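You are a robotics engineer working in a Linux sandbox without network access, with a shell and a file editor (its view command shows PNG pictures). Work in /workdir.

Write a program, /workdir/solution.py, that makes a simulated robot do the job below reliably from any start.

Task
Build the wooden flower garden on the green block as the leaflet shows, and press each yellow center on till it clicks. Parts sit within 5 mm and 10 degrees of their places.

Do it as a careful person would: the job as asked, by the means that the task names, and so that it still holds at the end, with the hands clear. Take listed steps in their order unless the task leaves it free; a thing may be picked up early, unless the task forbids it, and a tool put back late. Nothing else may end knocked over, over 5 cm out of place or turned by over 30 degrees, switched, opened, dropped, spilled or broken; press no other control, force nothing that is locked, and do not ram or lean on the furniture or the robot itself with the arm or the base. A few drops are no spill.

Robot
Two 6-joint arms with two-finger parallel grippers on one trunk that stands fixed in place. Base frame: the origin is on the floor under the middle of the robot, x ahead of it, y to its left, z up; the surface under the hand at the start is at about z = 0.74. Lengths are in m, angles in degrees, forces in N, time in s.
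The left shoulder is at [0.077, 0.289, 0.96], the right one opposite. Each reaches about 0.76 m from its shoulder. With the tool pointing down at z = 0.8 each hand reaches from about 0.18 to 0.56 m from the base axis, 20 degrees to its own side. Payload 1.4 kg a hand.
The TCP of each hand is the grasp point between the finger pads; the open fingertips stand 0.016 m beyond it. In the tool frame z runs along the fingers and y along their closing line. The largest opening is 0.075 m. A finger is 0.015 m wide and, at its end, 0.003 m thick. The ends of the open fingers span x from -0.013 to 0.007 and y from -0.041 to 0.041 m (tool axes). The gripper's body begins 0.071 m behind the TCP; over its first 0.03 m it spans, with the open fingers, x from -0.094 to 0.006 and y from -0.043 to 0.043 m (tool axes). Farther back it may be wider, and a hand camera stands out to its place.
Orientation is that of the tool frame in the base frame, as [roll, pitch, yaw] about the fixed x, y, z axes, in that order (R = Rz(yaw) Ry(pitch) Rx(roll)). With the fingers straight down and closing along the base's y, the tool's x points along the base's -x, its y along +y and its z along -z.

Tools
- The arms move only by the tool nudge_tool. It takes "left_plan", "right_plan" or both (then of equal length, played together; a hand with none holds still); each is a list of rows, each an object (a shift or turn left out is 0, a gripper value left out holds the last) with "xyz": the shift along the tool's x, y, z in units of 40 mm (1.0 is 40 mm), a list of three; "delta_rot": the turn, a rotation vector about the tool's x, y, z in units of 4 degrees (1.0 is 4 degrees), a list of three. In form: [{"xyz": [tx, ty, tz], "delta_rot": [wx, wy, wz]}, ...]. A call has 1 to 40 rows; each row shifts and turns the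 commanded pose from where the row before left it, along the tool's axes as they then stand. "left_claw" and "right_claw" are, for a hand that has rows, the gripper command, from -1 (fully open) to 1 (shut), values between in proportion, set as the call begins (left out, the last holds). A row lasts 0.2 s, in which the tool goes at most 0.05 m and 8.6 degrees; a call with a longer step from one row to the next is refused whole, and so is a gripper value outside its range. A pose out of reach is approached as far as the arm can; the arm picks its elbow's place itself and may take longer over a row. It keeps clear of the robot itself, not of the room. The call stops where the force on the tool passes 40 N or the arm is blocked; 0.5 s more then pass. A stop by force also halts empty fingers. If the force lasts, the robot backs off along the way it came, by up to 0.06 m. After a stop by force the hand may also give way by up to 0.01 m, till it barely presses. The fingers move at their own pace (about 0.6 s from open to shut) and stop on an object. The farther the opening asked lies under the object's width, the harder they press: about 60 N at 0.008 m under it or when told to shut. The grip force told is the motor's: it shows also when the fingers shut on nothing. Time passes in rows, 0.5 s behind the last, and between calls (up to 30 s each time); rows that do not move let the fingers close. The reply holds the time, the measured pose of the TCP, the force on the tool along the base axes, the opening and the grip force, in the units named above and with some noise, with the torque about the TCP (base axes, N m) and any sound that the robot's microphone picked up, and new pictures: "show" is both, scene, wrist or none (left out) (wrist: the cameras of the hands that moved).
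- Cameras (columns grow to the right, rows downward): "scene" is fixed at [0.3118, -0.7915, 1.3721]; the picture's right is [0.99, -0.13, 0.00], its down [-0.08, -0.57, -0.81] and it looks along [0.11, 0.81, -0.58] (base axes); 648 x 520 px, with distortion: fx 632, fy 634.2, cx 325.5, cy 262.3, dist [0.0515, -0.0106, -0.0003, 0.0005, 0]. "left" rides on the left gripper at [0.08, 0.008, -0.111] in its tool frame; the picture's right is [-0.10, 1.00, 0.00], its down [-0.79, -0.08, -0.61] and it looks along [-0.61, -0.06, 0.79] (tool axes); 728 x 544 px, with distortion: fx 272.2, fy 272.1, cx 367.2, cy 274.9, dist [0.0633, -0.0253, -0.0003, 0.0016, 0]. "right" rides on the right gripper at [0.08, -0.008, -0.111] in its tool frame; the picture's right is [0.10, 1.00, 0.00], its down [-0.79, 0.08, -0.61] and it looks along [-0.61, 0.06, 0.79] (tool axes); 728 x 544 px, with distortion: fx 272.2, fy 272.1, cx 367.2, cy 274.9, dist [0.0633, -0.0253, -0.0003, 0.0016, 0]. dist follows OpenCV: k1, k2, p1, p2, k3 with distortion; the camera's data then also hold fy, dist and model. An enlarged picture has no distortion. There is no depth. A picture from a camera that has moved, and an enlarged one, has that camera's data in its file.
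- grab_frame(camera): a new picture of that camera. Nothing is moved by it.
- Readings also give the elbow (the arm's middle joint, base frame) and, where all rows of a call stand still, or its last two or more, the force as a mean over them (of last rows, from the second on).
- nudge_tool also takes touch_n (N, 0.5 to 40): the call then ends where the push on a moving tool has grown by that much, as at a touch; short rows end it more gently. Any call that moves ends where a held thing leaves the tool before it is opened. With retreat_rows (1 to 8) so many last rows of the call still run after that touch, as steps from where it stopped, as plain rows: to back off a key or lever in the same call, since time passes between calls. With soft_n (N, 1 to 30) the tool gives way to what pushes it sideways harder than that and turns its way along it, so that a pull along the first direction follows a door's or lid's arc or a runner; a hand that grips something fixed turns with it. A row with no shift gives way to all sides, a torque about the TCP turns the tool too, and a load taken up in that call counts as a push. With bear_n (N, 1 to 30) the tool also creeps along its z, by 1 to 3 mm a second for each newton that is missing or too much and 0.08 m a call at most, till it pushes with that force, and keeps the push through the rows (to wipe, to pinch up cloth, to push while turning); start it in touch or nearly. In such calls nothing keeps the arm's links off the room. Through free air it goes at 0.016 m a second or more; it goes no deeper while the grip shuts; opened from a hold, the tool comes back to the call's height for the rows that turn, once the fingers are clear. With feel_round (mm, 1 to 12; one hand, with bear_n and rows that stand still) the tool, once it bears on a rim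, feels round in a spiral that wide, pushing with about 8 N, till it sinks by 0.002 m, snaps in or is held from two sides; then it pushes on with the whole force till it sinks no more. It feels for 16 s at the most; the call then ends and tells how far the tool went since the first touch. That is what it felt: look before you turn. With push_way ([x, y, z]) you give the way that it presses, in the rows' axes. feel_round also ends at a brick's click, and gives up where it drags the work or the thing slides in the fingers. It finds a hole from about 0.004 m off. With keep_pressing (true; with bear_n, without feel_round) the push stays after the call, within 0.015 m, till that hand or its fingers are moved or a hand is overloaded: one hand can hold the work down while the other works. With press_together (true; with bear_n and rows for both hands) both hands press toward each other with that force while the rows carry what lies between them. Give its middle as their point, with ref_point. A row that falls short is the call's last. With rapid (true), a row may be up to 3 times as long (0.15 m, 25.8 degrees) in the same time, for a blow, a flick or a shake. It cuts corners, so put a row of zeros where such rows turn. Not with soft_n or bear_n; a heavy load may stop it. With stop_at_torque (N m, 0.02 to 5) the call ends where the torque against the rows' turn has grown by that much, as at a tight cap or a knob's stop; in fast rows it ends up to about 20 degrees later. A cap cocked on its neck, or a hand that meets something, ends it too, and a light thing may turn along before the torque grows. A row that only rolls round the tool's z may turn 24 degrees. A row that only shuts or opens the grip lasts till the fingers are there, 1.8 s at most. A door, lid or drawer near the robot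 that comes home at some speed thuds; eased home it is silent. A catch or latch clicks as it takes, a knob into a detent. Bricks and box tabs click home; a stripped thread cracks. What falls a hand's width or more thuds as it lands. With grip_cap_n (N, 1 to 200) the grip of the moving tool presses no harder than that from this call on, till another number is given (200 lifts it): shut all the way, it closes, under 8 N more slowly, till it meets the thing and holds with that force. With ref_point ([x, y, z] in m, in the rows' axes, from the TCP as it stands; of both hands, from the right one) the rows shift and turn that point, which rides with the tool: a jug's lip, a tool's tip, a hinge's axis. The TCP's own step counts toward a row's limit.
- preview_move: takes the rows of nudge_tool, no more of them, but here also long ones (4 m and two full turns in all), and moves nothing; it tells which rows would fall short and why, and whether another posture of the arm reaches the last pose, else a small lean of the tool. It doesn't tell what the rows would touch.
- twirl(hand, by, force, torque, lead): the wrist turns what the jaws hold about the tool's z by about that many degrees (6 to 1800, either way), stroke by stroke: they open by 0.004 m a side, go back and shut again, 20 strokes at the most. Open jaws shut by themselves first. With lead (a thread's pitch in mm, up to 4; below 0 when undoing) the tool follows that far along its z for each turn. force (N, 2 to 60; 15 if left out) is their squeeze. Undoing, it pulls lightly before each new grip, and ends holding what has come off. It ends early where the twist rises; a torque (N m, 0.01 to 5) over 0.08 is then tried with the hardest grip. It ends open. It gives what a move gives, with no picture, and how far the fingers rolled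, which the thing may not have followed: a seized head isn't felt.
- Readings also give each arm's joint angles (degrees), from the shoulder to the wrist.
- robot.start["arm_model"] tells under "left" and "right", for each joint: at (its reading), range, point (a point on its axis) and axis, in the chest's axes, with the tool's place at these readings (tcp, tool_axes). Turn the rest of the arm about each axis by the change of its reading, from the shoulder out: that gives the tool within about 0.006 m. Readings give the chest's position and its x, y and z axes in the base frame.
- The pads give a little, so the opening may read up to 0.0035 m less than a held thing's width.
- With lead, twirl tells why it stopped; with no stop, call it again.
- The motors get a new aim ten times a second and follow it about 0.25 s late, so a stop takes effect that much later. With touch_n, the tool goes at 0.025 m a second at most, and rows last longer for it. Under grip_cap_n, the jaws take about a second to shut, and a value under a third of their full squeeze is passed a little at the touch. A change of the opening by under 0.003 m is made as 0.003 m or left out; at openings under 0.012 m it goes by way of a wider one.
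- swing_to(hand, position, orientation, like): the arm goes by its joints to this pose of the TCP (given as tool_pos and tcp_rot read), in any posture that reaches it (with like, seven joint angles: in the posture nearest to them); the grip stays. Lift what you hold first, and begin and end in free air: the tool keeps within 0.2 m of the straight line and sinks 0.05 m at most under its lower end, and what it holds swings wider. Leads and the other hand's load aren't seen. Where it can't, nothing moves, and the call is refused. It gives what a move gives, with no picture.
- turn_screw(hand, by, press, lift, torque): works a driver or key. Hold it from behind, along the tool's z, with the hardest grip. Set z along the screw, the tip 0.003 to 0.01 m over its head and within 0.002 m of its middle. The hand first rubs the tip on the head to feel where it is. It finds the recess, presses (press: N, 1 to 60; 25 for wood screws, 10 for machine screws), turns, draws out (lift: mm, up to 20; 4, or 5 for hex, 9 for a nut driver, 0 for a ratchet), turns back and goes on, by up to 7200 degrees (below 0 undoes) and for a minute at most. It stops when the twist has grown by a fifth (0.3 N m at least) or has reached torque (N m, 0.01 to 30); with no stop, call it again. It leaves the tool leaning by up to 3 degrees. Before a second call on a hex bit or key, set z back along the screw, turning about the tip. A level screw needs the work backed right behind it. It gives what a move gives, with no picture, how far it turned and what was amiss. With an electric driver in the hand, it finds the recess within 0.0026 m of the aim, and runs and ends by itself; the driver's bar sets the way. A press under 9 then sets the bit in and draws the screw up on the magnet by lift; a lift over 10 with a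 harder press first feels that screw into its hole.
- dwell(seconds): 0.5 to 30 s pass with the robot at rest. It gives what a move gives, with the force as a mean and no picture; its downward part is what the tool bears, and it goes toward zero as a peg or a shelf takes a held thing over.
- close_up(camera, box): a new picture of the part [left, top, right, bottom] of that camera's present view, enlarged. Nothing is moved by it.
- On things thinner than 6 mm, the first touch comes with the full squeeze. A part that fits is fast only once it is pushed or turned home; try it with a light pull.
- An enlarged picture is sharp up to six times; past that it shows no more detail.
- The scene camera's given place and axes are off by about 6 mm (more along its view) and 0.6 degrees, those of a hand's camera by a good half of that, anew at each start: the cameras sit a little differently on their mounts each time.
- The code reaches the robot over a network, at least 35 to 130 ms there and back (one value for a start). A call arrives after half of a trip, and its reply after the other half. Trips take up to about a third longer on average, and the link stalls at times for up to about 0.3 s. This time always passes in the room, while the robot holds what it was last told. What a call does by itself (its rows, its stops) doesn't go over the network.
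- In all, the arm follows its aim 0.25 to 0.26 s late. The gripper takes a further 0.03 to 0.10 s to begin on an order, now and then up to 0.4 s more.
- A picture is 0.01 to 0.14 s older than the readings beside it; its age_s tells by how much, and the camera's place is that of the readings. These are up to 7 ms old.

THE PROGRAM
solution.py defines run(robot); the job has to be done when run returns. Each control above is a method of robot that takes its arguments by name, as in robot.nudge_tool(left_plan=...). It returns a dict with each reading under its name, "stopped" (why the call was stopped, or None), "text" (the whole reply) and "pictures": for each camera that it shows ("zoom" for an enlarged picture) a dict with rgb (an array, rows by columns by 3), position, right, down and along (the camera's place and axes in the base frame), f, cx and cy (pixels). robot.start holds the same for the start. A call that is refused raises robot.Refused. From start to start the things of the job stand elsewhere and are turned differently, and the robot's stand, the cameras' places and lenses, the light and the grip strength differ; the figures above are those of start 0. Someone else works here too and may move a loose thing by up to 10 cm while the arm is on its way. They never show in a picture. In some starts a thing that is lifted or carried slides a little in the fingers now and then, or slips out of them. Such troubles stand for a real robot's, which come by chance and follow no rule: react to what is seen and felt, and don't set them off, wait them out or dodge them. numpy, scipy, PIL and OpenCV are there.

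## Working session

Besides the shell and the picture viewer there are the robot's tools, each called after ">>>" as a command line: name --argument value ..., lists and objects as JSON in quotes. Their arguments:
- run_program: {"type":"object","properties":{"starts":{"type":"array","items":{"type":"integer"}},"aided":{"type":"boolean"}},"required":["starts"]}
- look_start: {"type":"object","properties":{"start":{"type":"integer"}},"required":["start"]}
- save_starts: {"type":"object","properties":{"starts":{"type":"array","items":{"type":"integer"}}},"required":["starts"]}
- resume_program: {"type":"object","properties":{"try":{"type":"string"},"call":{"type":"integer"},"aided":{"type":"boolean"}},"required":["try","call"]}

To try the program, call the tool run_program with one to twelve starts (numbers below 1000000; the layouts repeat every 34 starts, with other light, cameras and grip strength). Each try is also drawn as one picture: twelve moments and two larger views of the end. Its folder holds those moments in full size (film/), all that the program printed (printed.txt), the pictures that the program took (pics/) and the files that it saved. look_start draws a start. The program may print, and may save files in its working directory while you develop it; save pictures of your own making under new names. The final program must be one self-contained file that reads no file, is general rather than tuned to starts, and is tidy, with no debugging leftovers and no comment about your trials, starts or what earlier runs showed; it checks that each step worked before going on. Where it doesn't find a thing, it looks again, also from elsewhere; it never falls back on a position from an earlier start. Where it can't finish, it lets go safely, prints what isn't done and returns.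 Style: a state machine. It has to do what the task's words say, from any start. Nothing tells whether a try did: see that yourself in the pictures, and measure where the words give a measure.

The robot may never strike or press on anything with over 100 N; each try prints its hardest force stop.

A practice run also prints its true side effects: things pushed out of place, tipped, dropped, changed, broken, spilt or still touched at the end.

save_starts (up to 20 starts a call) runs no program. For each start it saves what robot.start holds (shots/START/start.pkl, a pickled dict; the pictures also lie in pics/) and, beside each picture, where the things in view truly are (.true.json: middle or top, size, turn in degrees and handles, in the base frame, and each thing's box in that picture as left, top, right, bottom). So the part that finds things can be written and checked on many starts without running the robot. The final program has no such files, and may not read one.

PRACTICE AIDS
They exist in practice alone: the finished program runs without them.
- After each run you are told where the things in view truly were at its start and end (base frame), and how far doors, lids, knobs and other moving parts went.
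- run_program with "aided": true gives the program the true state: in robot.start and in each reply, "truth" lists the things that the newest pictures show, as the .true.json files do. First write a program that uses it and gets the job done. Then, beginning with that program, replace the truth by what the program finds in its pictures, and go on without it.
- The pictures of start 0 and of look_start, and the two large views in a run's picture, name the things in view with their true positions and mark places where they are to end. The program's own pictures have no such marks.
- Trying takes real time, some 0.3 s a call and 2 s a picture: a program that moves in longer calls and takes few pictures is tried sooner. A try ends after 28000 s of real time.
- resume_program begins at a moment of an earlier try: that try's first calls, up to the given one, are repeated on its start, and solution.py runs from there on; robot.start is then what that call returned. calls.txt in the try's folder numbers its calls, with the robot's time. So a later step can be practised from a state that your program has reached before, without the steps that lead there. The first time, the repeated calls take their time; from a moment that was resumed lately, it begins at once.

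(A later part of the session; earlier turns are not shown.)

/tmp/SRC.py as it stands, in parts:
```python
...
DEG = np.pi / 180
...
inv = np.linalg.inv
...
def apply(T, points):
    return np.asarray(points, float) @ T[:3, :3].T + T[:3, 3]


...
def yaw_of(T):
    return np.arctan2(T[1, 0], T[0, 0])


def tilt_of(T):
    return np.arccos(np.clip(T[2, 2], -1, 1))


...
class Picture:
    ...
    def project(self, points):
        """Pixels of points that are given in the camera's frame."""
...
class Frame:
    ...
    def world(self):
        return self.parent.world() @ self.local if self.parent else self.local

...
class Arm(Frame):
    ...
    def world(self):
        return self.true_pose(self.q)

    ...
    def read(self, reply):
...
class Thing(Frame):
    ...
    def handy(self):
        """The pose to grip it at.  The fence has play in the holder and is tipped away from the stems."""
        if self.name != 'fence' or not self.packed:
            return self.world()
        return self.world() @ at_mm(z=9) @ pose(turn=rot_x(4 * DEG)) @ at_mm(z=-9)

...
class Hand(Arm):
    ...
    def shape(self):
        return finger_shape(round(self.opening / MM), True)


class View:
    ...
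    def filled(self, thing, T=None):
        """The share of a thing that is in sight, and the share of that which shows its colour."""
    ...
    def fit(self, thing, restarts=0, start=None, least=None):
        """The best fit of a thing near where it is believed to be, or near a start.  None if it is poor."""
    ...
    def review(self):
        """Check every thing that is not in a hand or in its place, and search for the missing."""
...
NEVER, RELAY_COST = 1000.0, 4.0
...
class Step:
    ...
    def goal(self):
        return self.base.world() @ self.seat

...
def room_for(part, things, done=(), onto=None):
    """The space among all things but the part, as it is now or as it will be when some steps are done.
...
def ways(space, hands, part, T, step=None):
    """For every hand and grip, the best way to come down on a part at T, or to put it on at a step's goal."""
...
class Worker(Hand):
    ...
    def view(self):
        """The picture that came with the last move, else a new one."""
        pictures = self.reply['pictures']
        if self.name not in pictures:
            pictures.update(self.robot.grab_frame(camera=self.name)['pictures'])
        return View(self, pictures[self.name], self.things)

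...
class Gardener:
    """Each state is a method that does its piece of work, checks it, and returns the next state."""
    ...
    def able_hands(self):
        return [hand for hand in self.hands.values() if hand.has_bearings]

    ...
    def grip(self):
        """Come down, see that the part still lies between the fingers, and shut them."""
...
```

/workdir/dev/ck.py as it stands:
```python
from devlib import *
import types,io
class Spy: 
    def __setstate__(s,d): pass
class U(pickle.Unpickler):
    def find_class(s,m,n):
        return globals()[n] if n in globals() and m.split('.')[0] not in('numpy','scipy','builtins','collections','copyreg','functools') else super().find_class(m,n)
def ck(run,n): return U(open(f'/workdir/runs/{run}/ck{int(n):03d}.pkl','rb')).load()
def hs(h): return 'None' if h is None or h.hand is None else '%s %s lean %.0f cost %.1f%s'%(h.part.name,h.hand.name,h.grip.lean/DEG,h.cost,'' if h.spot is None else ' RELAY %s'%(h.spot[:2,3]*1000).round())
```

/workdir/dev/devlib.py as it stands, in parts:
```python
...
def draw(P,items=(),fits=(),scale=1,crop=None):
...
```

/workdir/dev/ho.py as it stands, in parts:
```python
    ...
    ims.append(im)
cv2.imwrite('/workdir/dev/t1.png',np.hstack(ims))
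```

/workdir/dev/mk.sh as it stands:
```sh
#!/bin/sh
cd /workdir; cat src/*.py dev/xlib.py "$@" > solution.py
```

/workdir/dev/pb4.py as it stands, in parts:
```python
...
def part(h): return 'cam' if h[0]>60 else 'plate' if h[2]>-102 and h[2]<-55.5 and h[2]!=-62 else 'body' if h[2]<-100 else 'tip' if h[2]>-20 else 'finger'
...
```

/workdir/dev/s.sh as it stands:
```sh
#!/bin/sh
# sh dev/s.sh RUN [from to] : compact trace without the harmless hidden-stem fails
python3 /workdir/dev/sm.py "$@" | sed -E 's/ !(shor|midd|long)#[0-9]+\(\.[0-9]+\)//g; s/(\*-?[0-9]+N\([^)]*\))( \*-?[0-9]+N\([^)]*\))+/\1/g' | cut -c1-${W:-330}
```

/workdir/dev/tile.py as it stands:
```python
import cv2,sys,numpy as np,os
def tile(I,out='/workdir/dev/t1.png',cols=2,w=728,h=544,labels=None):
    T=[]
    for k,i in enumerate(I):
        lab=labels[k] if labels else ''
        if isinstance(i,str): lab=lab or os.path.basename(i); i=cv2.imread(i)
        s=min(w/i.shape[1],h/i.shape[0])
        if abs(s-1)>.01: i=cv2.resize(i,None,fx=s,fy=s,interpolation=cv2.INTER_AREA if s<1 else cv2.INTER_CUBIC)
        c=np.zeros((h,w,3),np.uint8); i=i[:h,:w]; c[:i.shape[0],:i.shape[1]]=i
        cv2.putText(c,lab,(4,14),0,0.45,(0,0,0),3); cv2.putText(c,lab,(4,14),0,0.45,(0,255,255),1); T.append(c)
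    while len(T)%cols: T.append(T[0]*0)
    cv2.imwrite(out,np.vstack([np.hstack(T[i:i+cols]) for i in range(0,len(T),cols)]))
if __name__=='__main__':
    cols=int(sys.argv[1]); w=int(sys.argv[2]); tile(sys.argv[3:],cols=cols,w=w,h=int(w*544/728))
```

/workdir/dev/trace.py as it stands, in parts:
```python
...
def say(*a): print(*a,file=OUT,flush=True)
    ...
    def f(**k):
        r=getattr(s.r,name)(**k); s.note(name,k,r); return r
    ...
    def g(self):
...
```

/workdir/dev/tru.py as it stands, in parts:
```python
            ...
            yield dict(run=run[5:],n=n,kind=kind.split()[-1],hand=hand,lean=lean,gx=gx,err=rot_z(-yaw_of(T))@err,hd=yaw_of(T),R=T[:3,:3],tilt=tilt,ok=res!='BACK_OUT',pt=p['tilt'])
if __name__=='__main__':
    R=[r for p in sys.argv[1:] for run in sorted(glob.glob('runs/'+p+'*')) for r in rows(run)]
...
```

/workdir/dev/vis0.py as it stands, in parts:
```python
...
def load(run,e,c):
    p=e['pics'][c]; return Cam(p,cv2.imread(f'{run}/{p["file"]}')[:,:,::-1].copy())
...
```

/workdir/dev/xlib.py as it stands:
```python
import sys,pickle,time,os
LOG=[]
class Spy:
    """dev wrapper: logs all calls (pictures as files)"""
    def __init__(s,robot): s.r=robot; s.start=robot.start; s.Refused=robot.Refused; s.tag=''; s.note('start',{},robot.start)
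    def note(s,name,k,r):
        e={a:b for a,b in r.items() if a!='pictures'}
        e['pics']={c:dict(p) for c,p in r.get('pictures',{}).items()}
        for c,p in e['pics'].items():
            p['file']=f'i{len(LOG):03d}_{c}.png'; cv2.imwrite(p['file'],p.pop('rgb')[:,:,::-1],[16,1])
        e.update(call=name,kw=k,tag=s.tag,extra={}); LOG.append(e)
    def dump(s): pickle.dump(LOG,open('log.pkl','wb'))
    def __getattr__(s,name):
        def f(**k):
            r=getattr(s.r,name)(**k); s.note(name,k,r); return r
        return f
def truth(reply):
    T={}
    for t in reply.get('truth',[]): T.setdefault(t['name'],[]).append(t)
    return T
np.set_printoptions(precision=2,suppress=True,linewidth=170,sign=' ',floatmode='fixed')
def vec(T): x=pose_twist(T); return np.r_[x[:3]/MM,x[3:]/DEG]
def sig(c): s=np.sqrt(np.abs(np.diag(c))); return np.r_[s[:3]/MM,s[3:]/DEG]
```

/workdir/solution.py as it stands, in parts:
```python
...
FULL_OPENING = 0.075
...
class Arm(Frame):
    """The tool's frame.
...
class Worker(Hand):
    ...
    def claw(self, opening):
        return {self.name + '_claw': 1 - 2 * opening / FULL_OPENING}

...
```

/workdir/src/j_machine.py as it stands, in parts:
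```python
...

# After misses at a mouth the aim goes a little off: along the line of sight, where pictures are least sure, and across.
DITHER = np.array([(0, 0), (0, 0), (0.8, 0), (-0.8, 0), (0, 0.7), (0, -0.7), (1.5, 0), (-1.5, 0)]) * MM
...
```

```bash
cd /workdir; export OMP_NUM_THREADS=1; W=200 sh dev/s.sh 029_start26 | sed -n 2,6p; cat > /tmp/t2.py <<'E'
import sys; sys.path.insert(0,'/workdir/dev')
from ck import *
import glob
for run,ns in (('029_start26',(10,36)),('027_start18',(52,57))):
    L=pickle.load(open(f'/workdir/runs/{run}/log.pkl','rb'))
    print(sorted(int(f[-7:-4]) for f in glob.glob(f'/workdir/runs/{run}/ck*'))[:7])
    last=None
    for n,e in enumerate(L[:70]):
        for t in e.get('truth') or []:
            if 'toad' in t['name'] and (t['centre'],t['tilt'])!=last: last=(t['centre'],t['tilt']); print(run,n,last)
    for n in ns:
        try: g=ck(run,n)
        except Exception as ex: print(ex); continue
        t=[t for t in g.things if t.name=='toadstool'][0]; print(n,t.found,len(t.eyes),(t.world()[:3,3]*1000).round(),tilt_of(t.world())/DEG)
E
python3 /tmp/t2.py
```

```text
@10 fence R 8 x17 c1.8: S@21 !fenc#22(.77) (-1.1,-0.5 t0)>1 {-0/1}
@36 toadstool R 142 x-8 c28.3 RELAY:
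@37 toadstool R 41 x-7 c4.7: S@46 (0.5,-1.0 t0)>19X S@61 (0.2,-0.5 t0)>1 {1/0}
@72 long stem R 22 x-4 c0.7: S@86 (0.9,0.2 t0)>-0 {0/1}
@103 middling stem R 15 x-3 c0.4: S@113 (1.0,0.0 t0)>-0 {1/-0}
[10, 36, 37, 72, 103, 132, 155]
029_start26 0 ([0.671, -0.386, 0.766], 0)
029_start26 44 ([0.673, -0.386, 0.766], 1)
029_start26 45 ([0.67, -0.385, 0.805], 1)
029_start26 46 ([0.406, -0.235, 0.804], 1)
029_start26 48 ([0.404, -0.235, 0.802], 1)
029_start26 49 ([0.405, -0.235, 0.793], 0)
029_start26 52 ([0.405, -0.235, 0.804], 0)
029_start26 53 ([0.405, -0.234, 0.793], 0)
029_start26 54 ([0.406, -0.234, 0.805], 1)
029_start26 55 ([0.406, -0.234, 0.794], 0)
029_start26 56 ([0.407, -0.234, 0.792], 1)
029_start26 57 ([0.406, -0.235, 0.804], 1)
029_start26 58 ([0.406, -0.234, 0.794], 0)
029_start26 59 ([0.406, -0.234, 0.792], 0)
029_start26 60 ([0.405, -0.234, 0.804], 0)
029_start26 61 ([0.411, -0.221, 0.805], 0)
029_start26 63 ([0.407, -0.238, 0.807], 3)
029_start26 64 ([0.405, -0.237, 0.794], 3)
029_start26 67 ([0.405, -0.236, 0.786], 2)
029_start26 68 ([0.405, -0.236, 0.78], 2)
029_start26 69 ([0.405, -0.236, 0.774], 2)
10 True 1 [ 672.00 -372.00  759.00] 94.39436844603281
36 True 1 [ 671.00 -372.00  759.00] 94.40154452250613
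[10, 29, 52, 57, 58, 88, 118]
027_start18 0 ([0.577, -0.311, 0.766], 0)
027_start18 64 ([0.578, -0.309, 0.766], 2)
027_start18 65 ([0.577, -0.309, 0.807], 2)
027_start18 66 ([0.433, -0.237, 0.807], 2)
027_start18 68 ([0.421, -0.232, 0.805], 0)
027_start18 69 ([0.42, -0.231, 0.793], 0)
52 False 0 [ 580.00 -317.00  759.00] 93.77515997366407
57 True 2 [ 569.00 -339.00  760.00] 96.38353634808902
```

```bash
cd /workdir; grep -l "left the tool" runs/*/trace.txt; for f in $(grep -l "left the tool" runs/0*/trace.txt); do echo $f; grep -B7 -m1 "left the tool" $f | grep -v "fit \|FAIL" | cut -c1-150; done; ls -d runs/0* | wc -l; grep -c "^CARRY" runs/0*/trace.txt 2>/dev/null| awk -F: '{s+=$2} END {print s}'; grep -c "^GRIP" runs/0*/trace.txt 2>/dev/null| awk -F: '{s+=$2} END {print s}'
```

```text
runs/022_start8/trace.txt
runs/027_start17/trace.txt
runs/022_start8/trace.txt
    @573 t973 off [547.8 185.1 805.7] F [0.6 -1.2 -0.7] op 37.2 sq 0  
    @574 t974 off [547.9 181.6 796.4] F [-0.6 0.6 0.9] op 37.2 sq 0  
    @575 t977 off [546.5 181.8 760.7] F [1.3 -0.2 0.7] op 37.2 sq 0  
    @576 t978 off [546.2 181.8 760.3] F [-0.4 0.1 1.7] op 17.1 sq 58  
    @577 t980 off [-308.0 93.8 -125.2] F [0.8 -0.3 -2.0] op 16.7 sq 58  
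CARRY @577 t980
    @578 t984 off [-241.0 91.6 -22.8] F [0.1 0.2 -1.1] op 0.0 sq 42 STOP heard: thud stopped in row 7 (left hand): the held thing left the tool; the c
runs/027_start17/trace.txt
    @455 t754 off [530.5 145.1 802.9] F [-0.3 -1.7 0.6] op 37.0 sq 0  
    @456 t755 off [533.0 142.4 797.0] F [0.0 0.5 0.8] op 37.0 sq 0  
    @457 t758 off [532.0 141.6 761.5] F [0.8 -0.3 -0.1] op 37.0 sq 0  
    @459 t760 off [532.3 142.1 761.1] F [0.0 -0.4 2.7] op 17.8 sq 60  
    @460 t761 off [-241.6 171.7 -123.2] F [0.2 -0.1 -0.7] op 17.8 sq 60  
CARRY @460 t761
    @461 t764 off [-105.1 121.5 -24.5] F [-0.6 -0.2 0.0] op 0.0 sq 45 STOP stopped in row 6 (left hand): the held thing left the tool; the commanded p
92
959
695
```

```bash
cd /workdir; cat > dev/cg.py <<'E'
import re,glob,pickle,sys,numpy as np
for run in sorted(sum([glob.glob('/workdir/runs/%s*'%a) for a in sys.argv[1:]],[])):
    try: L=pickle.load(open(run+'/log.pkl','rb')); T=open(run+'/trace.txt').read().split('\n')
    except Exception: continue
    out=[]
    for i,l in enumerate(T):
        if l.startswith('APPROACH') and ' center ' in l:
            w=l.split(); hand=w[4]; lean=w[6]; n=int(w[1][1:])
            while n<len(L) and L[n].get(hand+'_finger_force',0)<10: n+=1
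            if n+3>=len(L) or n>int(w[1][1:])+14: continue
            ops=[L[m][hand+'_opening']*1000 for m in range(n,n+4) if hand+'_opening' in L[m]][:3]
            z=[x for x in T[i:i+60] if x.startswith('    @%d '%n)]
            out.append('%s%s z%s %s'%(hand[0],lean,z[0].split(']')[0].split()[-1] if z else '','/'.join('%.1f'%o for o in ops)))
    print(run[-11:],' | '.join(out))
E
python3 dev/cg.py 022 024 027 029
```

```text
/022_start1 
022_start10 l15 z760.6 17.0/17.0/17.0 | r8 z760.4 17.2/17.2/17.2 | l29 z757.9 17.7/17.7/17.7
022_start11 r8 z759.4 17.2/17.2/17.2 | r-8 z758.0 17.8/17.8/17.8 | r-17 z759.8 17.3/17.3/17.2 | r-17 z759.8 17.3/17.3/17.2 | r-8 z759.8 17.3/17.3/17.2 | r-17 z759.8 17.3/17.3/17.2
022_start25 r8 z758.1 17.8/17.8/17.8 | r8 z758.3 17.0/17.0/17.0 | r8 z756.3 17.4/17.4/17.4 | r8 z757.2 17.0/17.0/17.0
/022_start3 r15 z756.7 17.4/17.4/17.4 | r8 z761.1 17.6/17.6/17.6 | r15 z757.3 17.6/17.6/17.6
022_start30 r8 z758.9 17.0/17.0/17.0 | l29 z759.6 17.2/17.2/17.2
/022_start4 l29 z760.4 17.1/17.1/16.8 | r0 z758.4 17.7/17.7/17.7
/022_start8 r8 z759.0 17.1/17.1/17.1 | r35 z758.3 17.9/17.9/17.9 | l35 z760.3 17.1/16.7/0.0
024_start12 r15 z760.5 17.7/17.7/17.7 | r41 z759.5 17.4/17.4/17.4 | l35 z761.7 17.7/17.7/17.7
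024_start14 r0 z757.4 17.8/17.8/17.8 | r15 z760.5 17.8/17.8/17.8 | r8 z759.6 17.0/17.0/17.0
024_start15 l29 z759.3 17.8/17.8/17.5 | l-17 z759.4 17.5/17.5/17.5 | r8 z759.8 17.8/17.8/17.8 | r-8 z759.4 17.8/17.8/17.8
024_start16 r15 z761.9 17.0/17.0/17.0 | r22 z758.7 17.7/17.7/17.7 | l35 z758.6 17.3/17.3/17.3 | r15 z759.0 17.0/17.0/17.0
024_start17 l15 z759.9 17.3/17.3/17.3 | l29 z759.6 17.0/17.0/17.0 | l22 z759.8 17.8/17.8/17.8
024_start18 r22 z758.0 17.8/17.8/17.8 | r15 z757.5 17.2/17.2/17.2 | r41 z759.6 17.5/17.5/17.5
027_start13 r8 z761.0 17.9/17.9/17.9 | r8 z758.9 17.2/17.2/17.2 | r8 z760.5 17.2/17.2/17.2
027_start16 r15 z760.3 17.7/17.7/17.7 | r22 z760.2 17.7/17.7/17.7 | l35 z759.0 17.0/17.0/17.0 | r15 z762.1 17.3/17.3/17.3
027_start17 l15 z760.4 17.0/17.0/17.0 | r29 z760.3 17.0/17.0/17.0 | l22 z761.1 17.8/17.8/0.0 | r-127 z756.5 17.3/17.3/17.3
027_start18 r22 z758.5 17.8/17.8/17.8 | r15 z760.1 17.8/17.8/17.8 | r41 z761.0 17.7/17.7/17.7 | r41 z925.2 17.5/17.5/17.5
027_start19 r8 z759.7 17.2/17.2/17.2 | r15 z759.2 17.2/17.2/17.2 | r35 z759.7 17.2/17.2/17.2 | r15 z860.8 17.2/17.2/17.2 | r15 z860.3 16.8/17.2/17.2
027_start30 r8 z760.8 17.2/17.2/17.2 | r-17 z758.8 17.6/17.6/17.6 | l15 z759.4 17.6/17.6/17.6 | l15 z759.4 17.6/17.6/17.6 | l15 z759.4 17.6/17.6/17.6
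029_start20 r8 z760.5 17.1/17.1/17.1 | r29 z758.2 17.4/17.4/17.4 | r29 z758.4 16.8/16.8/16.8
029_start22 r-17 z761.3 17.3/17.3/17.3 | r0 z759.5 17.6/17.6/17.6 | r0 z759.0 17.3/17.3/17.3
029_start23 r22 z759.3 17.7/17.7/17.7 | r15 z759.3 17.4/17.4/17.4 | r29 z759.8 17.1/17.1/17.1
029_start24 r8 z758.3 17.6/17.6/17.6 | r-8 z760.3 17.6/17.6/17.6 | r-17 z760.1 17.6/17.6/17.6
029_start26 r15 z761.2 17.2/17.2/17.2 | r15 z760.1 17.2/17.2/17.2 | r35 z757.8 17.5/17.5/17.5
029_start27 r29 z759.3 17.1/17.1/17.1 | r-8 z760.1 17.1/17.1/17.1 | r-17 z759.4 17.5/17.5/17.5
029_start28 r8 z761.0 16.9/16.9/16.9 | r29 z757.9 17.1/17.1/17.1 | l22 z758.4 17.3/17.3/17.3
029_start29 r8 z760.4 17.8/17.8/17.8 | r15 z760.9 16.9/16.9/16.9 | r41 z758.4 17.4/17.4/17.4
```

```bash
cd /workdir; cat > dev/drop.py <<'E'
# dev only: lets a part fall during the carry, to practise the recovery
PLANS={0:{'toadstool':.3,'pink blossom':.5},2:{'long stem':.3,'leaf':.4},5:{'short stem':.5,'center':.85},6:{'middling stem':.8,'red blossom':.85},7:{'leaf':.85,'purple blossom':.3},9:{'center':.4,'toadstool':.8}}
DROPS={}
_send2=Arm.send
def send2(self,aims,still=0,**o):
    g=G[0]
    if g and g.now=='carry' and self.load and self.load.name in DROPS and len(aims)>4:
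        k=max(1,int(len(aims)*DROPS.pop(self.load.name))); say('    DROP',self.load.name)
        _send2(self,aims[:k]); _send2(self,[],3,**self.claw(FULL_OPENING)); _send2(self,[],4,**self.claw(0)); self.aim,self.adrift=self.told,True
        return False
    return _send2(self,aims,still,**o)
Arm.send=send2
_run2=run
def run(robot):
    lawn=[t for t in robot.start.get('truth',[]) if t['name']=='lawn block']
    for s,c in LAWNS.items():
        if lawn and abs(np.array(lawn[0]['centre'][:2])-c).max()<.002: DROPS.update(PLANS.get(s,{}))
    say('    drops',DROPS); _run2(robot)
E
python3 - <<'E' >> dev/drop.py
import json,glob
D={}
for s in range(34):
    f=glob.glob(f'/workdir/shots/{s}/pics/*scene*.true.json')
    if f:
        T=json.load(open(f[0])); T=T if isinstance(T,list) else T.get('things',T)
        t=[t for t in T if t['name']=='lawn block'][0]; D[s]=list((t.get('centre') or t.get('middle'))[:2])
print('LAWNS=',D)
E
tail -1 dev/drop.py | cut -c1-300; echo "LIMIT=99" > dev/opt.py; sh dev/mk.sh dev/trace.py dev/opt.py dev/drop.py; python3 -c "import ast;ast.parse(open('/workdir/solution.py').read())"
```

```text
LAWNS= {0: [0.384, -0.113], 1: [0.247, -0.252], 2: [0.339, -0.107], 3: [0.312, -0.093], 4: [0.32, -0.136], 5: [0.421, -0.092], 6: [0.324, -0.187], 7: [0.41, -0.141], 8: [0.395, -0.106], 9: [0.33, -0.175], 10: [0.388, -0.031], 11: [0.303, -0.12], 12: [0.401, -0.123], 13: [0.313, -0.243], 14: [0.39, -
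```

>>> run_program --starts '[0,2,5,6,7,9]' --aided true

```text
start 0: the program ran to its end; ended at 129 s after 36 calls; force stops 0; side effects: none; picture: runs/030_start0/film.png
truly, at the start (base frame, m): lawn block middle [0.384, -0.113, 0.753], turned -87.0 degrees; short stem middle [0.4, -0.345, 0.797], turned -149.0 degrees; leaf pair middle [0.567, 0.13, 0.744], turned 92.0 degrees; pink blossom middle [0.516, 0.21, 0.744], turned -164.0 degrees; long stem middle [0.443, -0.319, 0.83], turned -149.0 degrees; leaf pair middle [0.378, 0.168, 0.744], turned 109.0 degrees; purple blossom middle [0.292, 0.086, 0.744], turned -86.0 degrees; middling stem middle [0.358, -0.371, 0.812], turned -149.0 degrees; leaf pair middle [0.558, -0.055, 0.744], turned 23.0 degrees; red blossom middle [0.527, -0.13, 0.744], turned 14.0 degrees; picket fence middle [0.356, -0.321, 0.776], turned -149.0 degrees; wooden toadstool middle [0.552, -0.23, 0.766], turned -2.0 degrees; flower center middle [0.268, -0.034, 0.748], turned 86.0 degrees; flower center middle [0.497, -0.029, 0.748], turned 60.0 degrees; flower center middle [0.324, 0.145, 0.748], turned 16.0 degrees; stem block middle [0.367, -0.34, 0.752], turned -149.0 degrees
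truly, at the end (base frame, m): lawn block middle [0.384, -0.113, 0.753], turned -87.0 degrees; short stem middle [0.4, -0.345, 0.797], turned -149.0 degrees; leaf pair middle [0.567, 0.13, 0.744], turned 92.0 degrees; pink blossom middle [0.516, 0.21, 0.744], turned -164.0 degrees; long stem middle [0.443, -0.319, 0.83], turned -149.0 degrees; leaf pair middle [0.378, 0.168, 0.744], turned 109.0 degrees; purple blossom middle [0.292, 0.086, 0.744], turned -86.0 degrees; middling stem middle [0.357, -0.371, 0.812], turned -149.0 degrees; leaf pair middle [0.558, -0.055, 0.744], turned 23.0 degrees; red blossom middle [0.527, -0.13, 0.744], turned 14.0 degrees; picket fence middle [0.347, -0.079, 0.778], turned -87.0 degrees; wooden toadstool middle [0.552, -0.23, 0.766], turned -2.0 degrees; flower center middle [0.268, -0.034, 0.748], turned 86.0 degrees; flower center middle [0.497, -0.029, 0.748], turned 60.0 degrees; flower center middle [0.324, 0.145, 0.748], turned 16.0 degrees; worn pad middle [0.3, 0.345, 0.744], turned 180.0 degrees
Not done: the toadstool on the lawn is not on.
Not done: the long stem on the lawn is not on.
Not done: the middling stem on the lawn is not on.
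Not done: the short stem on the lawn is not on.
Not done: the leaf on the short stem is not on.
Not done: the leaf on the middling stem is not on.
Not done: the leaf on the long stem is not on.
Not done: the pink blossom on the short stem is not on.
Not done: the red blossom on the middling stem is not on.
Not done: the purple blossom on the long stem is not on.
Not done: the center on the short stem is not on.
Not done: the center on the middling stem is not on.
Not done: the center on the long stem is not on.

start 2: the program ran to its end; ended at 204 s after 92 calls; force stops 0; side effects: none; picture: runs/030_start2/film.png
truly, at the start (base frame, m): lawn block middle [0.339, -0.107, 0.753], turned 78.0 degrees; short stem middle [0.349, -0.348, 0.797], turned 167.0 degrees; leaf pair middle [0.272, 0.177, 0.744], turned -33.0 degrees; pink blossom middle [0.333, 0.095, 0.744], turned 175.0 degrees; long stem middle [0.398, -0.359, 0.83], turned 167.0 degrees; leaf pair middle [0.469, 0.035, 0.744], turned -5.0 degrees; purple blossom middle [0.508, 0.139, 0.744], turned -9.0 degrees; middling stem middle [0.3, -0.337, 0.812], turned 167.0 degrees; leaf pair middle [0.572, -0.25, 0.744], turned -111.0 degrees; red blossom middle [0.477, -0.125, 0.744], turned 140.0 degrees; picket fence middle [0.334, -0.3, 0.776], turned 167.0 degrees; wooden toadstool middle [0.475, -0.267, 0.766], turned -6.0 degrees; flower center middle [0.393, 0.047, 0.748], turned 43.0 degrees; flower center middle [0.272, 0.261, 0.748], turned -152.0 degrees; flower center middle [0.496, -0.029, 0.748], turned 4.0 degrees; stem block middle [0.329, -0.321, 0.752], turned 167.0 degrees
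truly, at the end (base frame, m): lawn block middle [0.339, -0.107, 0.753], turned 78.0 degrees; short stem middle [0.35, -0.347, 0.797], turned 168.0 degrees; leaf pair middle [0.272, 0.177, 0.744], turned -33.0 degrees; pink blossom middle [0.333, 0.095, 0.744], turned 175.0 degrees; long stem middle [0.288, -0.248, 0.746], turned 96.0 degrees; leaf pair middle [0.469, 0.035, 0.744], turned -5.0 degrees; purple blossom middle [0.508, 0.139, 0.744], turned -9.0 degrees; middling stem middle [0.301, -0.336, 0.812], turned 168.0 degrees; leaf pair middle [0.572, -0.25, 0.744], turned -111.0 degrees; red blossom middle [0.477, -0.125, 0.744], turned 140.0 degrees; picket fence middle [0.366, -0.148, 0.778], turned -102.0 degrees; wooden toadstool middle [0.385, -0.039, 0.774], turned 35.0 degrees; flower center middle [0.393, 0.047, 0.748], turned 43.0 degrees; flower center middle [0.272, 0.261, 0.748], turned -152.0 degrees; flower center middle [0.496, -0.029, 0.748], turned 4.0 degrees; worn pad middle [0.25, 0.345, 0.744], turned 180.0 degrees
Not done: the long stem on the lawn is not on.
Not done: the middling stem on the lawn is not on.
Not done: the short stem on the lawn is not on.
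Not done: the leaf on the short stem is not on.
Not done: the leaf on the middling stem is not on.
Not done: the leaf on the long stem is not on.
Not done: the pink blossom on the short stem is not on.
Not done: the red blossom on the middling stem is not on.
Not done: the purple blossom on the long stem is not on.
Not done: the center on the short stem is not on.
Not done: the center on the middling stem is not on.
Not done: the center on the long stem is not on.

start 5: the program ran to its end; ended at 1168 s after 639 calls; force stops 0; side effects: none; picture: runs/030_start5/film.png
truly, at the start (base frame, m): lawn block middle [0.421, -0.092, 0.753], turned -85.0 degrees; short stem middle [0.475, -0.297, 0.797], turned 180.0 degrees; leaf pair middle [0.532, 0.308, 0.744], turned -27.0 degrees; pink blossom middle [0.645, 0.132, 0.744], turned -24.0 degrees; long stem middle [0.525, -0.297, 0.83], turned 180.0 degrees; leaf pair middle [0.559, 0.127, 0.744], turned -102.0 degrees; purple blossom middle [0.31, 0.213, 0.744], turned 138.0 degrees; middling stem middle [0.425, -0.297, 0.812], turned 180.0 degrees; leaf pair middle [0.609, -0.066, 0.744], turned -156.0 degrees; red blossom middle [0.638, -0.219, 0.744], turned -57.0 degrees; picket fence middle [0.45, -0.253, 0.776], turned 180.0 degrees; wooden toadstool middle [0.558, -0.352, 0.766], turned -116.0 degrees; flower center middle [0.466, 0.123, 0.748], turned -57.0 degrees; flower center middle [0.403, 0.256, 0.748], turned 135.0 degrees; flower center middle [0.529, -0.03, 0.748], turned -151.0 degrees; new pad middle [0.37, 0.49, 0.744], turned 180.0 degrees
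truly, at the end (base frame, m): lawn block middle [0.341, 0.003, 0.753], turned -94.0 degrees; short stem middle [0.376, 0.075, 0.8], turned -134.0 degrees; leaf pair middle [0.363, -0.074, 0.825], turned -94.0 degrees; pink blossom middle [0.377, 0.075, 0.838], turned -94.0 degrees; long stem middle [0.369, 0.0, 0.832], turned -105.0 degrees; leaf pair middle [0.375, 0.075, 0.796], turned -95.0 degrees; purple blossom middle [0.369, 0.0, 0.902], turned 26.0 degrees; middling stem middle [0.363, -0.074, 0.814], turned -139.0 degrees; leaf pair middle [0.369, 0.0, 0.86], turned -94.0 degrees; red blossom middle [0.363, -0.074, 0.867], turned -35.0 degrees; picket fence middle [0.309, 0.04, 0.778], turned -95.0 degrees; wooden toadstool middle [0.304, -0.07, 0.774], turned -58.0 degrees; flower center middle [0.377, 0.075, 0.851], turned -40.0 degrees; flower center middle [0.395, 0.068, 0.85], turned 117.0 degrees; flower center middle [0.363, -0.074, 0.881], turned -123.0 degrees; worn pad middle [0.35, 0.395, 0.744], turned 180.0 degrees
Not done: the center on the long stem is not on.

start 6: the program ran to its end; ended at 343 s after 140 calls; force stops 0; side effects: none; picture: runs/030_start6/film.png
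truly, at the start (base frame, m): lawn block middle [0.324, -0.187, 0.753], turned 105.0 degrees; short stem middle [0.403, -0.426, 0.797], turned -176.0 degrees; leaf pair middle [0.327, 0.067, 0.744], turned 145.0 degrees; pink blossom middle [0.448, 0.195, 0.744], turned 94.0 degrees; long stem middle [0.453, -0.423, 0.83], turned -176.0 degrees; leaf pair middle [0.533, 0.049, 0.744], turned 32.0 degrees; purple blossom middle [0.406, -0.013, 0.744], turned -164.0 degrees; middling stem middle [0.353, -0.429, 0.812], turned -176.0 degrees; leaf pair middle [0.542, -0.152, 0.744], turned -20.0 degrees; red blossom middle [0.457, -0.12, 0.744], turned -7.0 degrees; picket fence middle [0.375, -0.384, 0.776], turned -176.0 degrees; wooden toadstool middle [0.452, -0.268, 0.766], turned 38.0 degrees; flower center middle [0.369, 0.199, 0.748], turned 67.0 degrees; flower center middle [0.458, 0.065, 0.748], turned 17.0 degrees; flower center middle [0.496, -0.06, 0.748], turned 168.0 degrees; worn pad middle [0.3, 0.295, 0.744], turned 180.0 degrees
truly, at the end (base frame, m): lawn block middle [0.324, -0.187, 0.753], turned 105.0 degrees; short stem middle [0.403, -0.426, 0.797], turned -176.0 degrees; leaf pair middle [0.327, 0.067, 0.744], turned 145.0 degrees; pink blossom middle [0.448, 0.195, 0.744], turned 94.0 degrees; long stem middle [0.296, -0.194, 0.832], turned -134.0 degrees; leaf pair middle [0.533, 0.049, 0.744], turned 32.0 degrees; purple blossom middle [0.406, -0.013, 0.744], turned -164.0 degrees; middling stem middle [0.287, -0.03, 0.758], turned -172.0 degrees; leaf pair middle [0.542, -0.152, 0.744], turned -20.0 degrees; red blossom middle [0.457, -0.12, 0.744], turned -7.0 degrees; picket fence middle [0.367, -0.211, 0.778], turned 105.0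 degrees; wooden toadstool middle [0.334, -0.105, 0.774], turned 80.0 degrees; flower center middle [0.369, 0.199, 0.748], turned 67.0 degrees; flower center middle [0.458, 0.065, 0.748], turned 17.0 degrees; flower center middle [0.496, -0.06, 0.748], turned 168.0 degrees; new pad middle [0.32, 0.39, 0.744], turned 180.0 degrees
Not done: the middling stem on the lawn is not on.
Not done: the short stem on the lawn is not on.
Not done: the leaf on the short stem is not on.
Not done: the leaf on the middling stem is not on.
Not done: the leaf on the long stem is not on.
Not done: the pink blossom on the short stem is not on.
Not done: the red blossom on the middling stem is not on.
Not done: the purple blossom on the long stem is not on.
Not done: the center on the short stem is not on.
Not done: the center on the middling stem is not on.
Not done: the center on the long stem is not on.

start 7: the program ran to its end; ended at 1038 s after 624 calls; force stops 0; side effects: none; picture: runs/030_start7/film.png
truly, at the start (base frame, m): lawn block middle [0.41, -0.141, 0.753], turned -106.0 degrees; short stem middle [0.441, -0.395, 0.797], turned 173.0 degrees; leaf pair middle [0.339, 0.041, 0.744], turned -144.0 degrees; pink blossom middle [0.495, 0.181, 0.744], turned -132.0 degrees; long stem middle [0.49, -0.401, 0.83], turned 173.0 degrees; leaf pair middle [0.454, 0.089, 0.744], turned -132.0 degrees; purple blossom middle [0.615, 0.013, 0.744], turned 154.0 degrees; middling stem middle [0.391, -0.389, 0.812], turned 173.0 degrees; leaf pair middle [0.542, -0.224, 0.744], turned 11.0 degrees; red blossom middle [0.635, 0.127, 0.744], turned -69.0 degrees; picket fence middle [0.421, -0.349, 0.776], turned 173.0 degrees; wooden toadstool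 middle [0.546, -0.459, 0.766], turned -9.0 degrees; flower center middle [0.55, -0.094, 0.748], turned 159.0 degrees; flower center middle [0.613, -0.176, 0.748], turned -24.0 degrees; flower center middle [0.333, 0.106, 0.748], turned 128.0 degrees; worn pad middle [0.35, 0.295, 0.744], turned 180.0 degrees
truly, at the end (base frame, m): lawn block middle [0.41, -0.141, 0.753], turned -106.0 degrees; short stem middle [0.458, -0.077, 0.799], turned 176.0 degrees; leaf pair middle [0.438, -0.149, 0.86], turned -106.0 degrees; pink blossom middle [0.459, -0.078, 0.837], turned -166.0 degrees; long stem middle [0.438, -0.149, 0.832], turned -151.0 degrees; leaf pair middle [0.417, -0.221, 0.825], turned -106.0 degrees; purple blossom middle [0.438, -0.149, 0.902], turned -166.0 degrees; middling stem middle [0.417, -0.221, 0.814], turned -180.0 degrees; leaf pair middle [0.458, -0.077, 0.795], turned 74.0 degrees; red blossom middle [0.417, -0.221, 0.867], turned -47.0 degrees; picket fence middle [0.387, -0.098, 0.778], turned -106.0 degrees; wooden toadstool middle [0.359, -0.206, 0.774], turned 48.0 degrees; flower center middle [0.417, -0.221, 0.881], turned 135.0 degrees; flower center middle [0.438, -0.149, 0.916], turned 54.0 degrees; flower center middle [0.458, -0.077, 0.851], turned 129.0 degrees; new pad middle [0.37, 0.39, 0.744], turned 180.0 degrees

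start 9: the program ran to its end; ended at 986 s after 542 calls; force stops 0; side effects: none; picture: runs/030_start9/film.png
truly, at the start (base frame, m): lawn block middle [0.33, -0.175, 0.753], turned -87.0 degrees; short stem middle [0.396, -0.422, 0.797], turned 180.0 degrees; leaf pair middle [0.414, 0.072, 0.744], turned -175.0 degrees; pink blossom middle [0.525, 0.181, 0.744], turned -134.0 degrees; long stem middle [0.446, -0.422, 0.83], turned 180.0 degrees; leaf pair middle [0.205, 0.123, 0.744], turned -154.0 degrees; purple blossom middle [0.581, 0.018, 0.744], turned -82.0 degrees; middling stem middle [0.346, -0.421, 0.812], turned 180.0 degrees; leaf pair middle [0.514, -0.173, 0.744], turned 77.0 degrees; red blossom middle [0.4, -0.002, 0.744], turned 24.0 degrees; picket fence middle [0.372, -0.378, 0.776], turned 180.0 degrees; wooden toadstool middle [0.445, -0.296, 0.766], turned 60.0 degrees; flower center middle [0.229, -0.109, 0.748], turned 23.0 degrees; flower center middle [0.274, 0.036, 0.748], turned -43.0 degrees; flower center middle [0.515, -0.069, 0.748], turned 86.0 degrees; stem block middle [0.371, -0.4, 0.752], turned 180.0 degrees
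truly, at the end (base frame, m): lawn block middle [0.33, -0.175, 0.753], turned -87.0 degrees; short stem middle [0.353, -0.098, 0.799], turned -146.0 degrees; leaf pair middle [0.362, -0.248, 0.825], turned 93.0 degrees; pink blossom middle [0.353, -0.098, 0.837], turned 153.0 degrees; long stem middle [0.357, -0.173, 0.832], turned -147.0 degrees; leaf pair middle [0.357, -0.173, 0.86], turned 93.0 degrees; purple blossom middle [0.357, -0.174, 0.902], turned -87.0 degrees; middling stem middle [0.362, -0.248, 0.814], turned -162.0 degrees; leaf pair middle [0.353, -0.098, 0.795], turned 93.0 degrees; red blossom middle [0.362, -0.248, 0.867], turned -147.0 degrees; picket fence middle [0.292, -0.142, 0.778], turned -87.0 degrees; wooden toadstool middle [0.303, -0.252, 0.774], turned 130.0 degrees; flower center middle [0.357, -0.173, 0.916], turned -43.0 degrees; flower center middle [0.353, -0.098, 0.851], turned -13.0 degrees; flower center middle [0.362, -0.248, 0.881], turned 3.0 degrees; new pad middle [0.27, 0.39, 0.744], turned 180.0 degrees
```

```bash
cd /workdir; W=300 sh dev/s.sh 030_start0; grep -v "fit \|FAIL" runs/030_start0/trace.txt | sed -n '/CHECK/,$p' | uniq | cut -c1-150 | head -30; for s in 2 6; do echo == $s; W=300 sh dev/s.sh 030_start$s | tail -n +4; done; echo == 5;  W=300 sh dev/s.sh 030_start5
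```

```text
@10 fence R 8 x17 c1.8: S@21 (0.4,-0.3 t0)>1 {-0/0} <SEARCH @32> <SEARCH @33> <SEARCH @34> <FINISH @35 t126>
CHECK @31 t113
    =chk fene:-0/0
CHOOSE @32 t113
     #####P##########
SEARCH @32 t113
CHOOSE @33 t119
     #####P##########
SEARCH @33 t119
CHOOSE @34 t123
     #####P##########
SEARCH @34 t123
CHOOSE @35 t126
     #####P##########
FINISH @35 t126
== 2
@71 long stem R 15 x-3 c0.3: <RECOVER @83 the long stem has slipped out of the fingers> <SEARCH @86> <SEARCH @89> <SEARCH @90> <FINISH @91 t200>
== 6
@72 long stem R 15 x-3 c0.8: S@82 (-1.0,-0.2 t0)>0 {0/0}
@101 middling stem R 8 x-1 c0.3: <RECOVER @115 the middling stem has slipped out of the fingers>
@117 middling stem L -56 x10 c19.5: <SEARCH @120>
@123 middling stem L -56 x10 c19.5: <RECOVER @126 the middling stem cannot be made out> <SEARCH @128>
@131 middling stem L -56 x10 c20.8: <RECOVER @134 the middling stem cannot be made out> <SEARCH @136> <FINISH @139 t341>
== 5

@10 fence R 15 x15 c1.9: S@25 !lawn#25(.18) S@26 (-1.0,0.5 t0)>11X S@49 !fenc#50(.85)X S@56 (1.8,-0.1 t0)>1 {-0/0}
@75 toadstool R 15 x-3 c2.8: <SEARCH @77>
@78 toadstool R 15 x-3 c1.5: S@86 (0.6,0.4 t0)>-0 {0/-0} <SEARCH @105>
@107 long stem R 29 x-5 c1.6: S@118 (-0.1,1.8 t0)>-0 {2/-0}
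@141 middling stem R 15 x-3 c0.5: S@154 (0.5,-0.2 t0)>17X S@173 (-0.4,-0.4 t0)>-0 {0/0}
@203 short stem R 15 x-3 c0.8: <RECOVER @215 the hand ran into something> S@218 S@220 S@222 (-1.2,-3.6 t0)>1 {1/0}
@239 leaf L 22 c1.6: S@250 (-1.8,-1.1 t1)>0 {1/0 0/-0}
@278 leaf L 22 c2.2: S@290 (-1.1,0.1 t0)>60X S@300 (0.3,-0.7 t0)>-0 {1/0 1/-0}
@344 leaf R 41 x10 c5.3: S@358 (1.9,0.6 t2)>0 {0/-0 0/-0}
@413 pink blossom L 35 c3.0: S@422 (-0.6,0.5 t0)>0 {1/0 -0/-0 -0/-0}
@442 red blossom R 35 c2.6: S@451 (1.1,-0.6 t0)>0 {0/0 0/-0 -0/-0}
@469 purple blossom L 15 c1.9: S@478 S@480 (-0.6,-0.2 t0)>0 {0/0 -1/-0 -0/0}
@500 center L 8 x-1 c1.1: <RECOVER @512 the center has slipped out of the fingers>
@515 center L 15 x-3 c1.1: S@524 !cent#525(.59) S@526 (0.2,1.2 t2)>2 *19N(0,0) {2/-0 -1/-1 0/-0 0/1}
@552 center R 22 x-4 c5.6: S@564 (1.1,0.3 t0)>2 *14N(-1,2) {0/-0 -0/-0 -0/-0 0/1} <SEARCH @590> <SEARCH @606> <SEARCH @622> <FINISH @638 t1164>
```

```bash
cd /workdir; export OMP_NUM_THREADS=1; cat > /tmp/t3.py <<'E'
import sys; sys.path.insert(0,'/workdir/dev')
from ck import *
g=ck('030_start0',32)
for t in g.things: print(t.name,t.found,len(t.eyes),(t.world()[:3,3]*1000).round(),round(tilt_of(t.world())/DEG),round(yaw_of(t.world())/DEG))
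print([h.name for h in g.able_hands()])
step=g.steps[1]; part=[t for t in g.things if t.name=='toadstool'][0]
picks=list(ways(room_for(part,g.things),g.able_hands(),part,part.handy())); places=list(ways(room_for(part,g.things,onto=step.base),g.able_hands(),part,step.goal(),step))
print([(w.hand.name[0],round(w.grip.lean/DEG),round(w.cost,1)) for w in picks if w.cost<NEVER])
print([(w.hand.name[0],round(w.grip.lean/DEG),round(w.cost,1)) for w in places if w.cost<NEVER])
E
python3 /tmp/t3.py
```

```text
lawn True 14 [ 392.00 -113.00  766.00] 0 -87
holder True 8 [ 375.00 -340.00  764.00] 0 -149
long stem True 8 [ 450.00 -320.00  746.00] 0 -149
middling stem True 6 [ 365.00 -372.00  746.00] 0 -148
short stem True 7 [ 408.00 -346.00  746.00] 0 -149
fence True 15 [356.00 -79.00 748.00] 0 -87
pink blossom True 8 [ 527.00  211.00  740.00] 0 16
purple blossom True 6 [ 301.00   87.00  740.00] 0 33
red blossom True 7 [ 536.00 -131.00  740.00] 0 13
toadstool True 2 [ 548.00 -257.00  759.00] 95 -149
leaf True 7 [ 388.00  170.00  740.00] 0 108
leaf True 5 [567.00 -56.00 740.00] 0 23
leaf True 5 [ 578.00  130.00  740.00] 0 92
center True 5 [277.00 -33.00 740.00] 0 -29
center True 5 [506.00 -29.00 740.00] 0 6
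center True 5 [ 334.00  147.00  740.00] 0 7
['right', 'left']
[]
[('r', -34, np.float64(15.2)), ('r', -26, np.float64(10.7)), ('r', -17, np.float64(3.0)), ('r', -8, np.float64(1.7)), ('r', 0, np.float64(1.0)), ('r', 8, np.float64(1.0)), ('r', 15, np.float64(1.3)), ('r', 22, np.float64(2.0)), ('r', 29, np.float64(3.1)), ('r', 35, np.float64(4.0)), ('r', 41, np.float64(5.3)), ('r', 48, np.float64(13.5)), ('r', 54, np.float64(15.1)), ('r', -41, np.float64(17.3)), ('r', 63, np.float64(19.5)), ('l', -26, np.float64(12.9)), ('l', 29, np.float64(2.7)), ('l', 35, np.float64(3.5)), ('l', 41, np.float64(4.4)), ('l', 48, np.float64(12.0)), ('l', 54, np.float64(13.7)), ('l', 63, np.float64(16.2))]
```

```bash
cd /workdir; export OMP_NUM_THREADS=1; grep -n "def pic" -A6 dev/devlib.py; grep -n "def draw" -A3 dev/devlib.py; sed -n '/^class Fit/,$p' src/c_vision.py
```

```text
8:def pic(run,e,c=None):
9-    p=dict(e['pics'][c] if c else next(iter(e['pics'].values()))); p['rgb']=cv2.imread(f'{run}/{p["file"]}')[:,:,::-1]; return Picture(p)
10-def vec(T): x=pose_twist(T); return np.r_[x[:3]/MM,x[3:]/DEG]
11-def sig(c): s=np.sqrt(np.diag(c)); return np.r_[s[:3]/MM,s[3:]/DEG]
12-def rp(e,h='right'): return pose(e[h+'_tool_pos'],Rotation.from_euler('xyz',e[h+'_tcp_rot'],degrees=True).as_matrix())
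13-def draw(P,items=(),fits=(),scale=1,crop=None):
14-    im=np.uint8(P.rgb[:,:,::-1]).copy()
13:def draw(P,items=(),fits=(),scale=1,crop=None):
14-    im=np.uint8(P.rgb[:,:,::-1]).copy()
15-    if scale!=1: im=cv2.resize(im,None,fx=scale,fy=scale,interpolation=cv2.INTER_CUBIC)
16-    S=lambda p:tuple(np.int32(np.round(((np.asarray(p)+.5)*scale-.5)*16)).tolist())
class Fit:
    """The pose T of a shape in the camera's frame that best explains a picture.

    It weighs in a guess and its covariance, and searches no wider than the covariance
    `scope`.  Afterwards `support` is the share of the outline found where it should be.
    """

    def __init__(self, picture, shape, guess, cov, screens=(), start=None, scope=None):
        self.T = guess if start is None else start
        self.cov, self.support, self.count, self.expected = cov, 0.0, 0, 0
        self.guess, self.trust, self.grain = guess, inv(cov), 0.2 + picture.f / 4000
        self.bevelled, self.scale = len(shape.ridges) > 0, picture.f / norm(apply(self.T, shape.middle))
        for loose in (2.2, 1.3, 0.7, 0.35, 0.15, 0.05, 0.0, 0.0):
            self.outline = Outline(picture, shape, self.T, screens)
            self.expected = len(self.outline.points)
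            if self.expected < 6:
                self.support, self.count = 0.0, 0
                return
            slopes = self.outline.slopes()
            doubts = [np.einsum('ij,jk,ik->i', slopes, limit, slopes) for limit in (cov, scope) if limit is not None]
            doubt = np.minimum(np.sqrt(np.min(doubts, 0)), 30) * loose
            self.offsets = self.outline.measure(doubt + 1.5 + 4 * self.grain)
            self.improve(slopes, doubt, 1 if loose else self.support ** 3)

    def improve(self, slopes, doubt, faith):
        """Robust least squares for the pose and for a slight swelling of the outline."""
        rim = np.isin(self.outline.colours, ('hole', 'ridge'))
        rows = np.c_[slopes, np.where(rim, 0, 0.5 * self.grain)]
        soft = (self.outline.creases | (self.outline.colours == 'hole')) & (self.outline.colours != 'ridge')
        grains = np.hypot(np.where(rim | self.bevelled, 2.0, 1.0) * self.grain, soft * SOFT * self.scale)
        widths = np.maximum(grains * 1.5, doubt * 0.25)
        seen = np.isfinite(self.offsets)
        offsets = np.where(seen, self.offsets, 0)
        prior = np.eye(7)
        prior[:6, :6] = self.trust
        pull = prior @ np.r_[pose_twist(inv(self.T) @ self.guess), 0]
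        step = np.zeros(7)
        for slack in (4, 2, 1.3, 1, 1):
            miss = (offsets - rows @ step) / (widths * slack)
            weight = faith * seen / (2 + len(seen) / 60) / np.maximum(grains, widths / 2) ** 2 / (1 + miss ** 2) ** 1.5
            knowledge = rows.T @ (rows * weight[:, None]) + prior
            step = np.linalg.solve(knowledge, rows.T @ (weight * offsets) + pull)
        self.good = good = seen & (np.abs(offsets - rows @ step) < 3 * grains)
        self.T = self.T @ twist_pose(step)
        self.cov = inv(knowledge)[:6, :6]
        self.count, self.support = int(good.sum()), good.sum() / max((good | ~self.outline.faint).sum(), 1)

    def confirms(self, points, radius):
        """Whether the outline was found around some points of the shape, as far as they are in sight."""
        found = self.good[norm(self.outline.points[:, None] - points, axis=2).min(1) < radius]
        return found.sum() >= max(4, 0.55 * len(found))
```

```bash
cd /workdir; export OMP_NUM_THREADS=1; cat > dev/rs.py <<'E'
# replay the survey's pictures through review(): rs.py RUN name
from ck import *
class R: 
    Refused=Exception
def rep(run,L,n):
    e=dict(L[n]); e['pictures']={c:dict(p,rgb=cv2.imread(f'/workdir/runs/{run}/{p["file"]}')[:,:,::-1]) for c,p in e['pics'].items()}; return e
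def replay(run,upto,each):
    L=pickle.load(open(f'/workdir/runs/{run}/log.pkl','rb')); r=R(); r.start=rep(run,L,0); g=Gardener(r)
    for n in range(1,upto+1):
        e=rep(run,L,n); hs_=[h for h in g.hands.values() if h.name+'_plan' in e['kw']]
        for h in hs_:
            h.read(e)
            if h.name in e['pictures']: v=h.view(); each(g,v,n,L)
    return g
if __name__=='__main__':
    name=sys.argv[1]; ims=[]
    for run in sys.argv[2:]:
        def each(g,v,n,L):
            t=[t for t in g.things if t.name==name][0]; was=t.found; v.review()
            if t.found:
                T=inv(v.camera.world())@t.world(); f=v.fit(t); print(run,n,'kept' if was else 'NEW',len(t.eyes),(t.world()[:3,3]*1000).round(),round(tilt_of(t.world())/DEG),f and (f.count,round(f.support,2)),np.round(v.filled(t),2))
                if not was and f:
                    px=v.picture.project(apply(T,t.shape.middle)); c=np.clip(px,[40,30],[688,514]); ims.append(cv2.resize(draw(v.picture,fits=[f],scale=6,crop=(c[0]-40,c[1]-30,c[0]+40,c[1]+30)),(480,360)))
        replay(run,10,each)
    cv2.imwrite('/workdir/dev/t1.png',np.hstack(ims[:3]))
E
rm -f dev/t1.png; python3 dev/rs.py toadstool 030_start0 029_start26 027_start18
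```

```text
030_start0 3 NEW 1 [ 551.00 -231.00  745.00] 73 (15, np.float64(1.0)) [ 1.00  0.80]
030_start0 4 kept 1 [ 546.00 -242.00  759.00] 95 (16, np.float64(0.89)) [ 1.00  0.95]
030_start0 5 kept 2 [ 548.00 -257.00  759.00] 95 (12, np.float64(0.8)) [ 1.00  0.78]
030_start0 6 kept 2 [ 548.00 -257.00  759.00] 95 None [ 1.00  0.98]
030_start0 8 kept 2 [ 548.00 -257.00  759.00] 95 None [ 0.00  0.00]
030_start0 9 kept 2 [ 548.00 -257.00  759.00] 95 None [ 0.00  0.00]
030_start0 10 kept 2 [ 548.00 -257.00  759.00] 95 None [ 0.00  0.00]
029_start26 5 NEW 1 [ 677.00 -374.00  744.00] 72 (18, np.float64(0.9)) [ 1.00  0.82]
029_start26 6 kept 1 [ 670.00 -373.00  759.00] 94 (13, np.float64(0.87)) [ 1.00  0.84]
029_start26 8 kept 1 [ 670.00 -372.00  759.00] 94 None [ 0.00  0.00]
029_start26 9 kept 1 [ 671.00 -372.00  759.00] 94 None [ 0.00  0.00]
029_start26 10 kept 1 [ 672.00 -372.00  759.00] 94 None [ 0.00  0.00]
027_start18 2 NEW 1 [ 538.00  232.00  744.00] 72 (13, np.float64(0.68)) [ 1.00  1.00]
027_start18 4 NEW 1 [ 569.00 -328.00  759.00] 95 (17, np.float64(1.0)) [ 1.00  0.88]
027_start18 5 kept 2 [ 576.00 -318.00  759.00] 94 (15, np.float64(0.94)) [ 1.00  0.83]
027_start18 6 kept 2 [ 576.00 -318.00  759.00] 94 None [ 1.00  0.96]
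027_start18 8 kept 2 [ 577.00 -318.00  759.00] 94 None [ 0.00  0.00]
027_start18 9 kept 2 [ 578.00 -317.00  759.00] 94 None [ 0.00  0.00]
027_start18 10 kept 2 [ 579.00 -317.00  759.00] 94 None [ 0.00  0.00]
```

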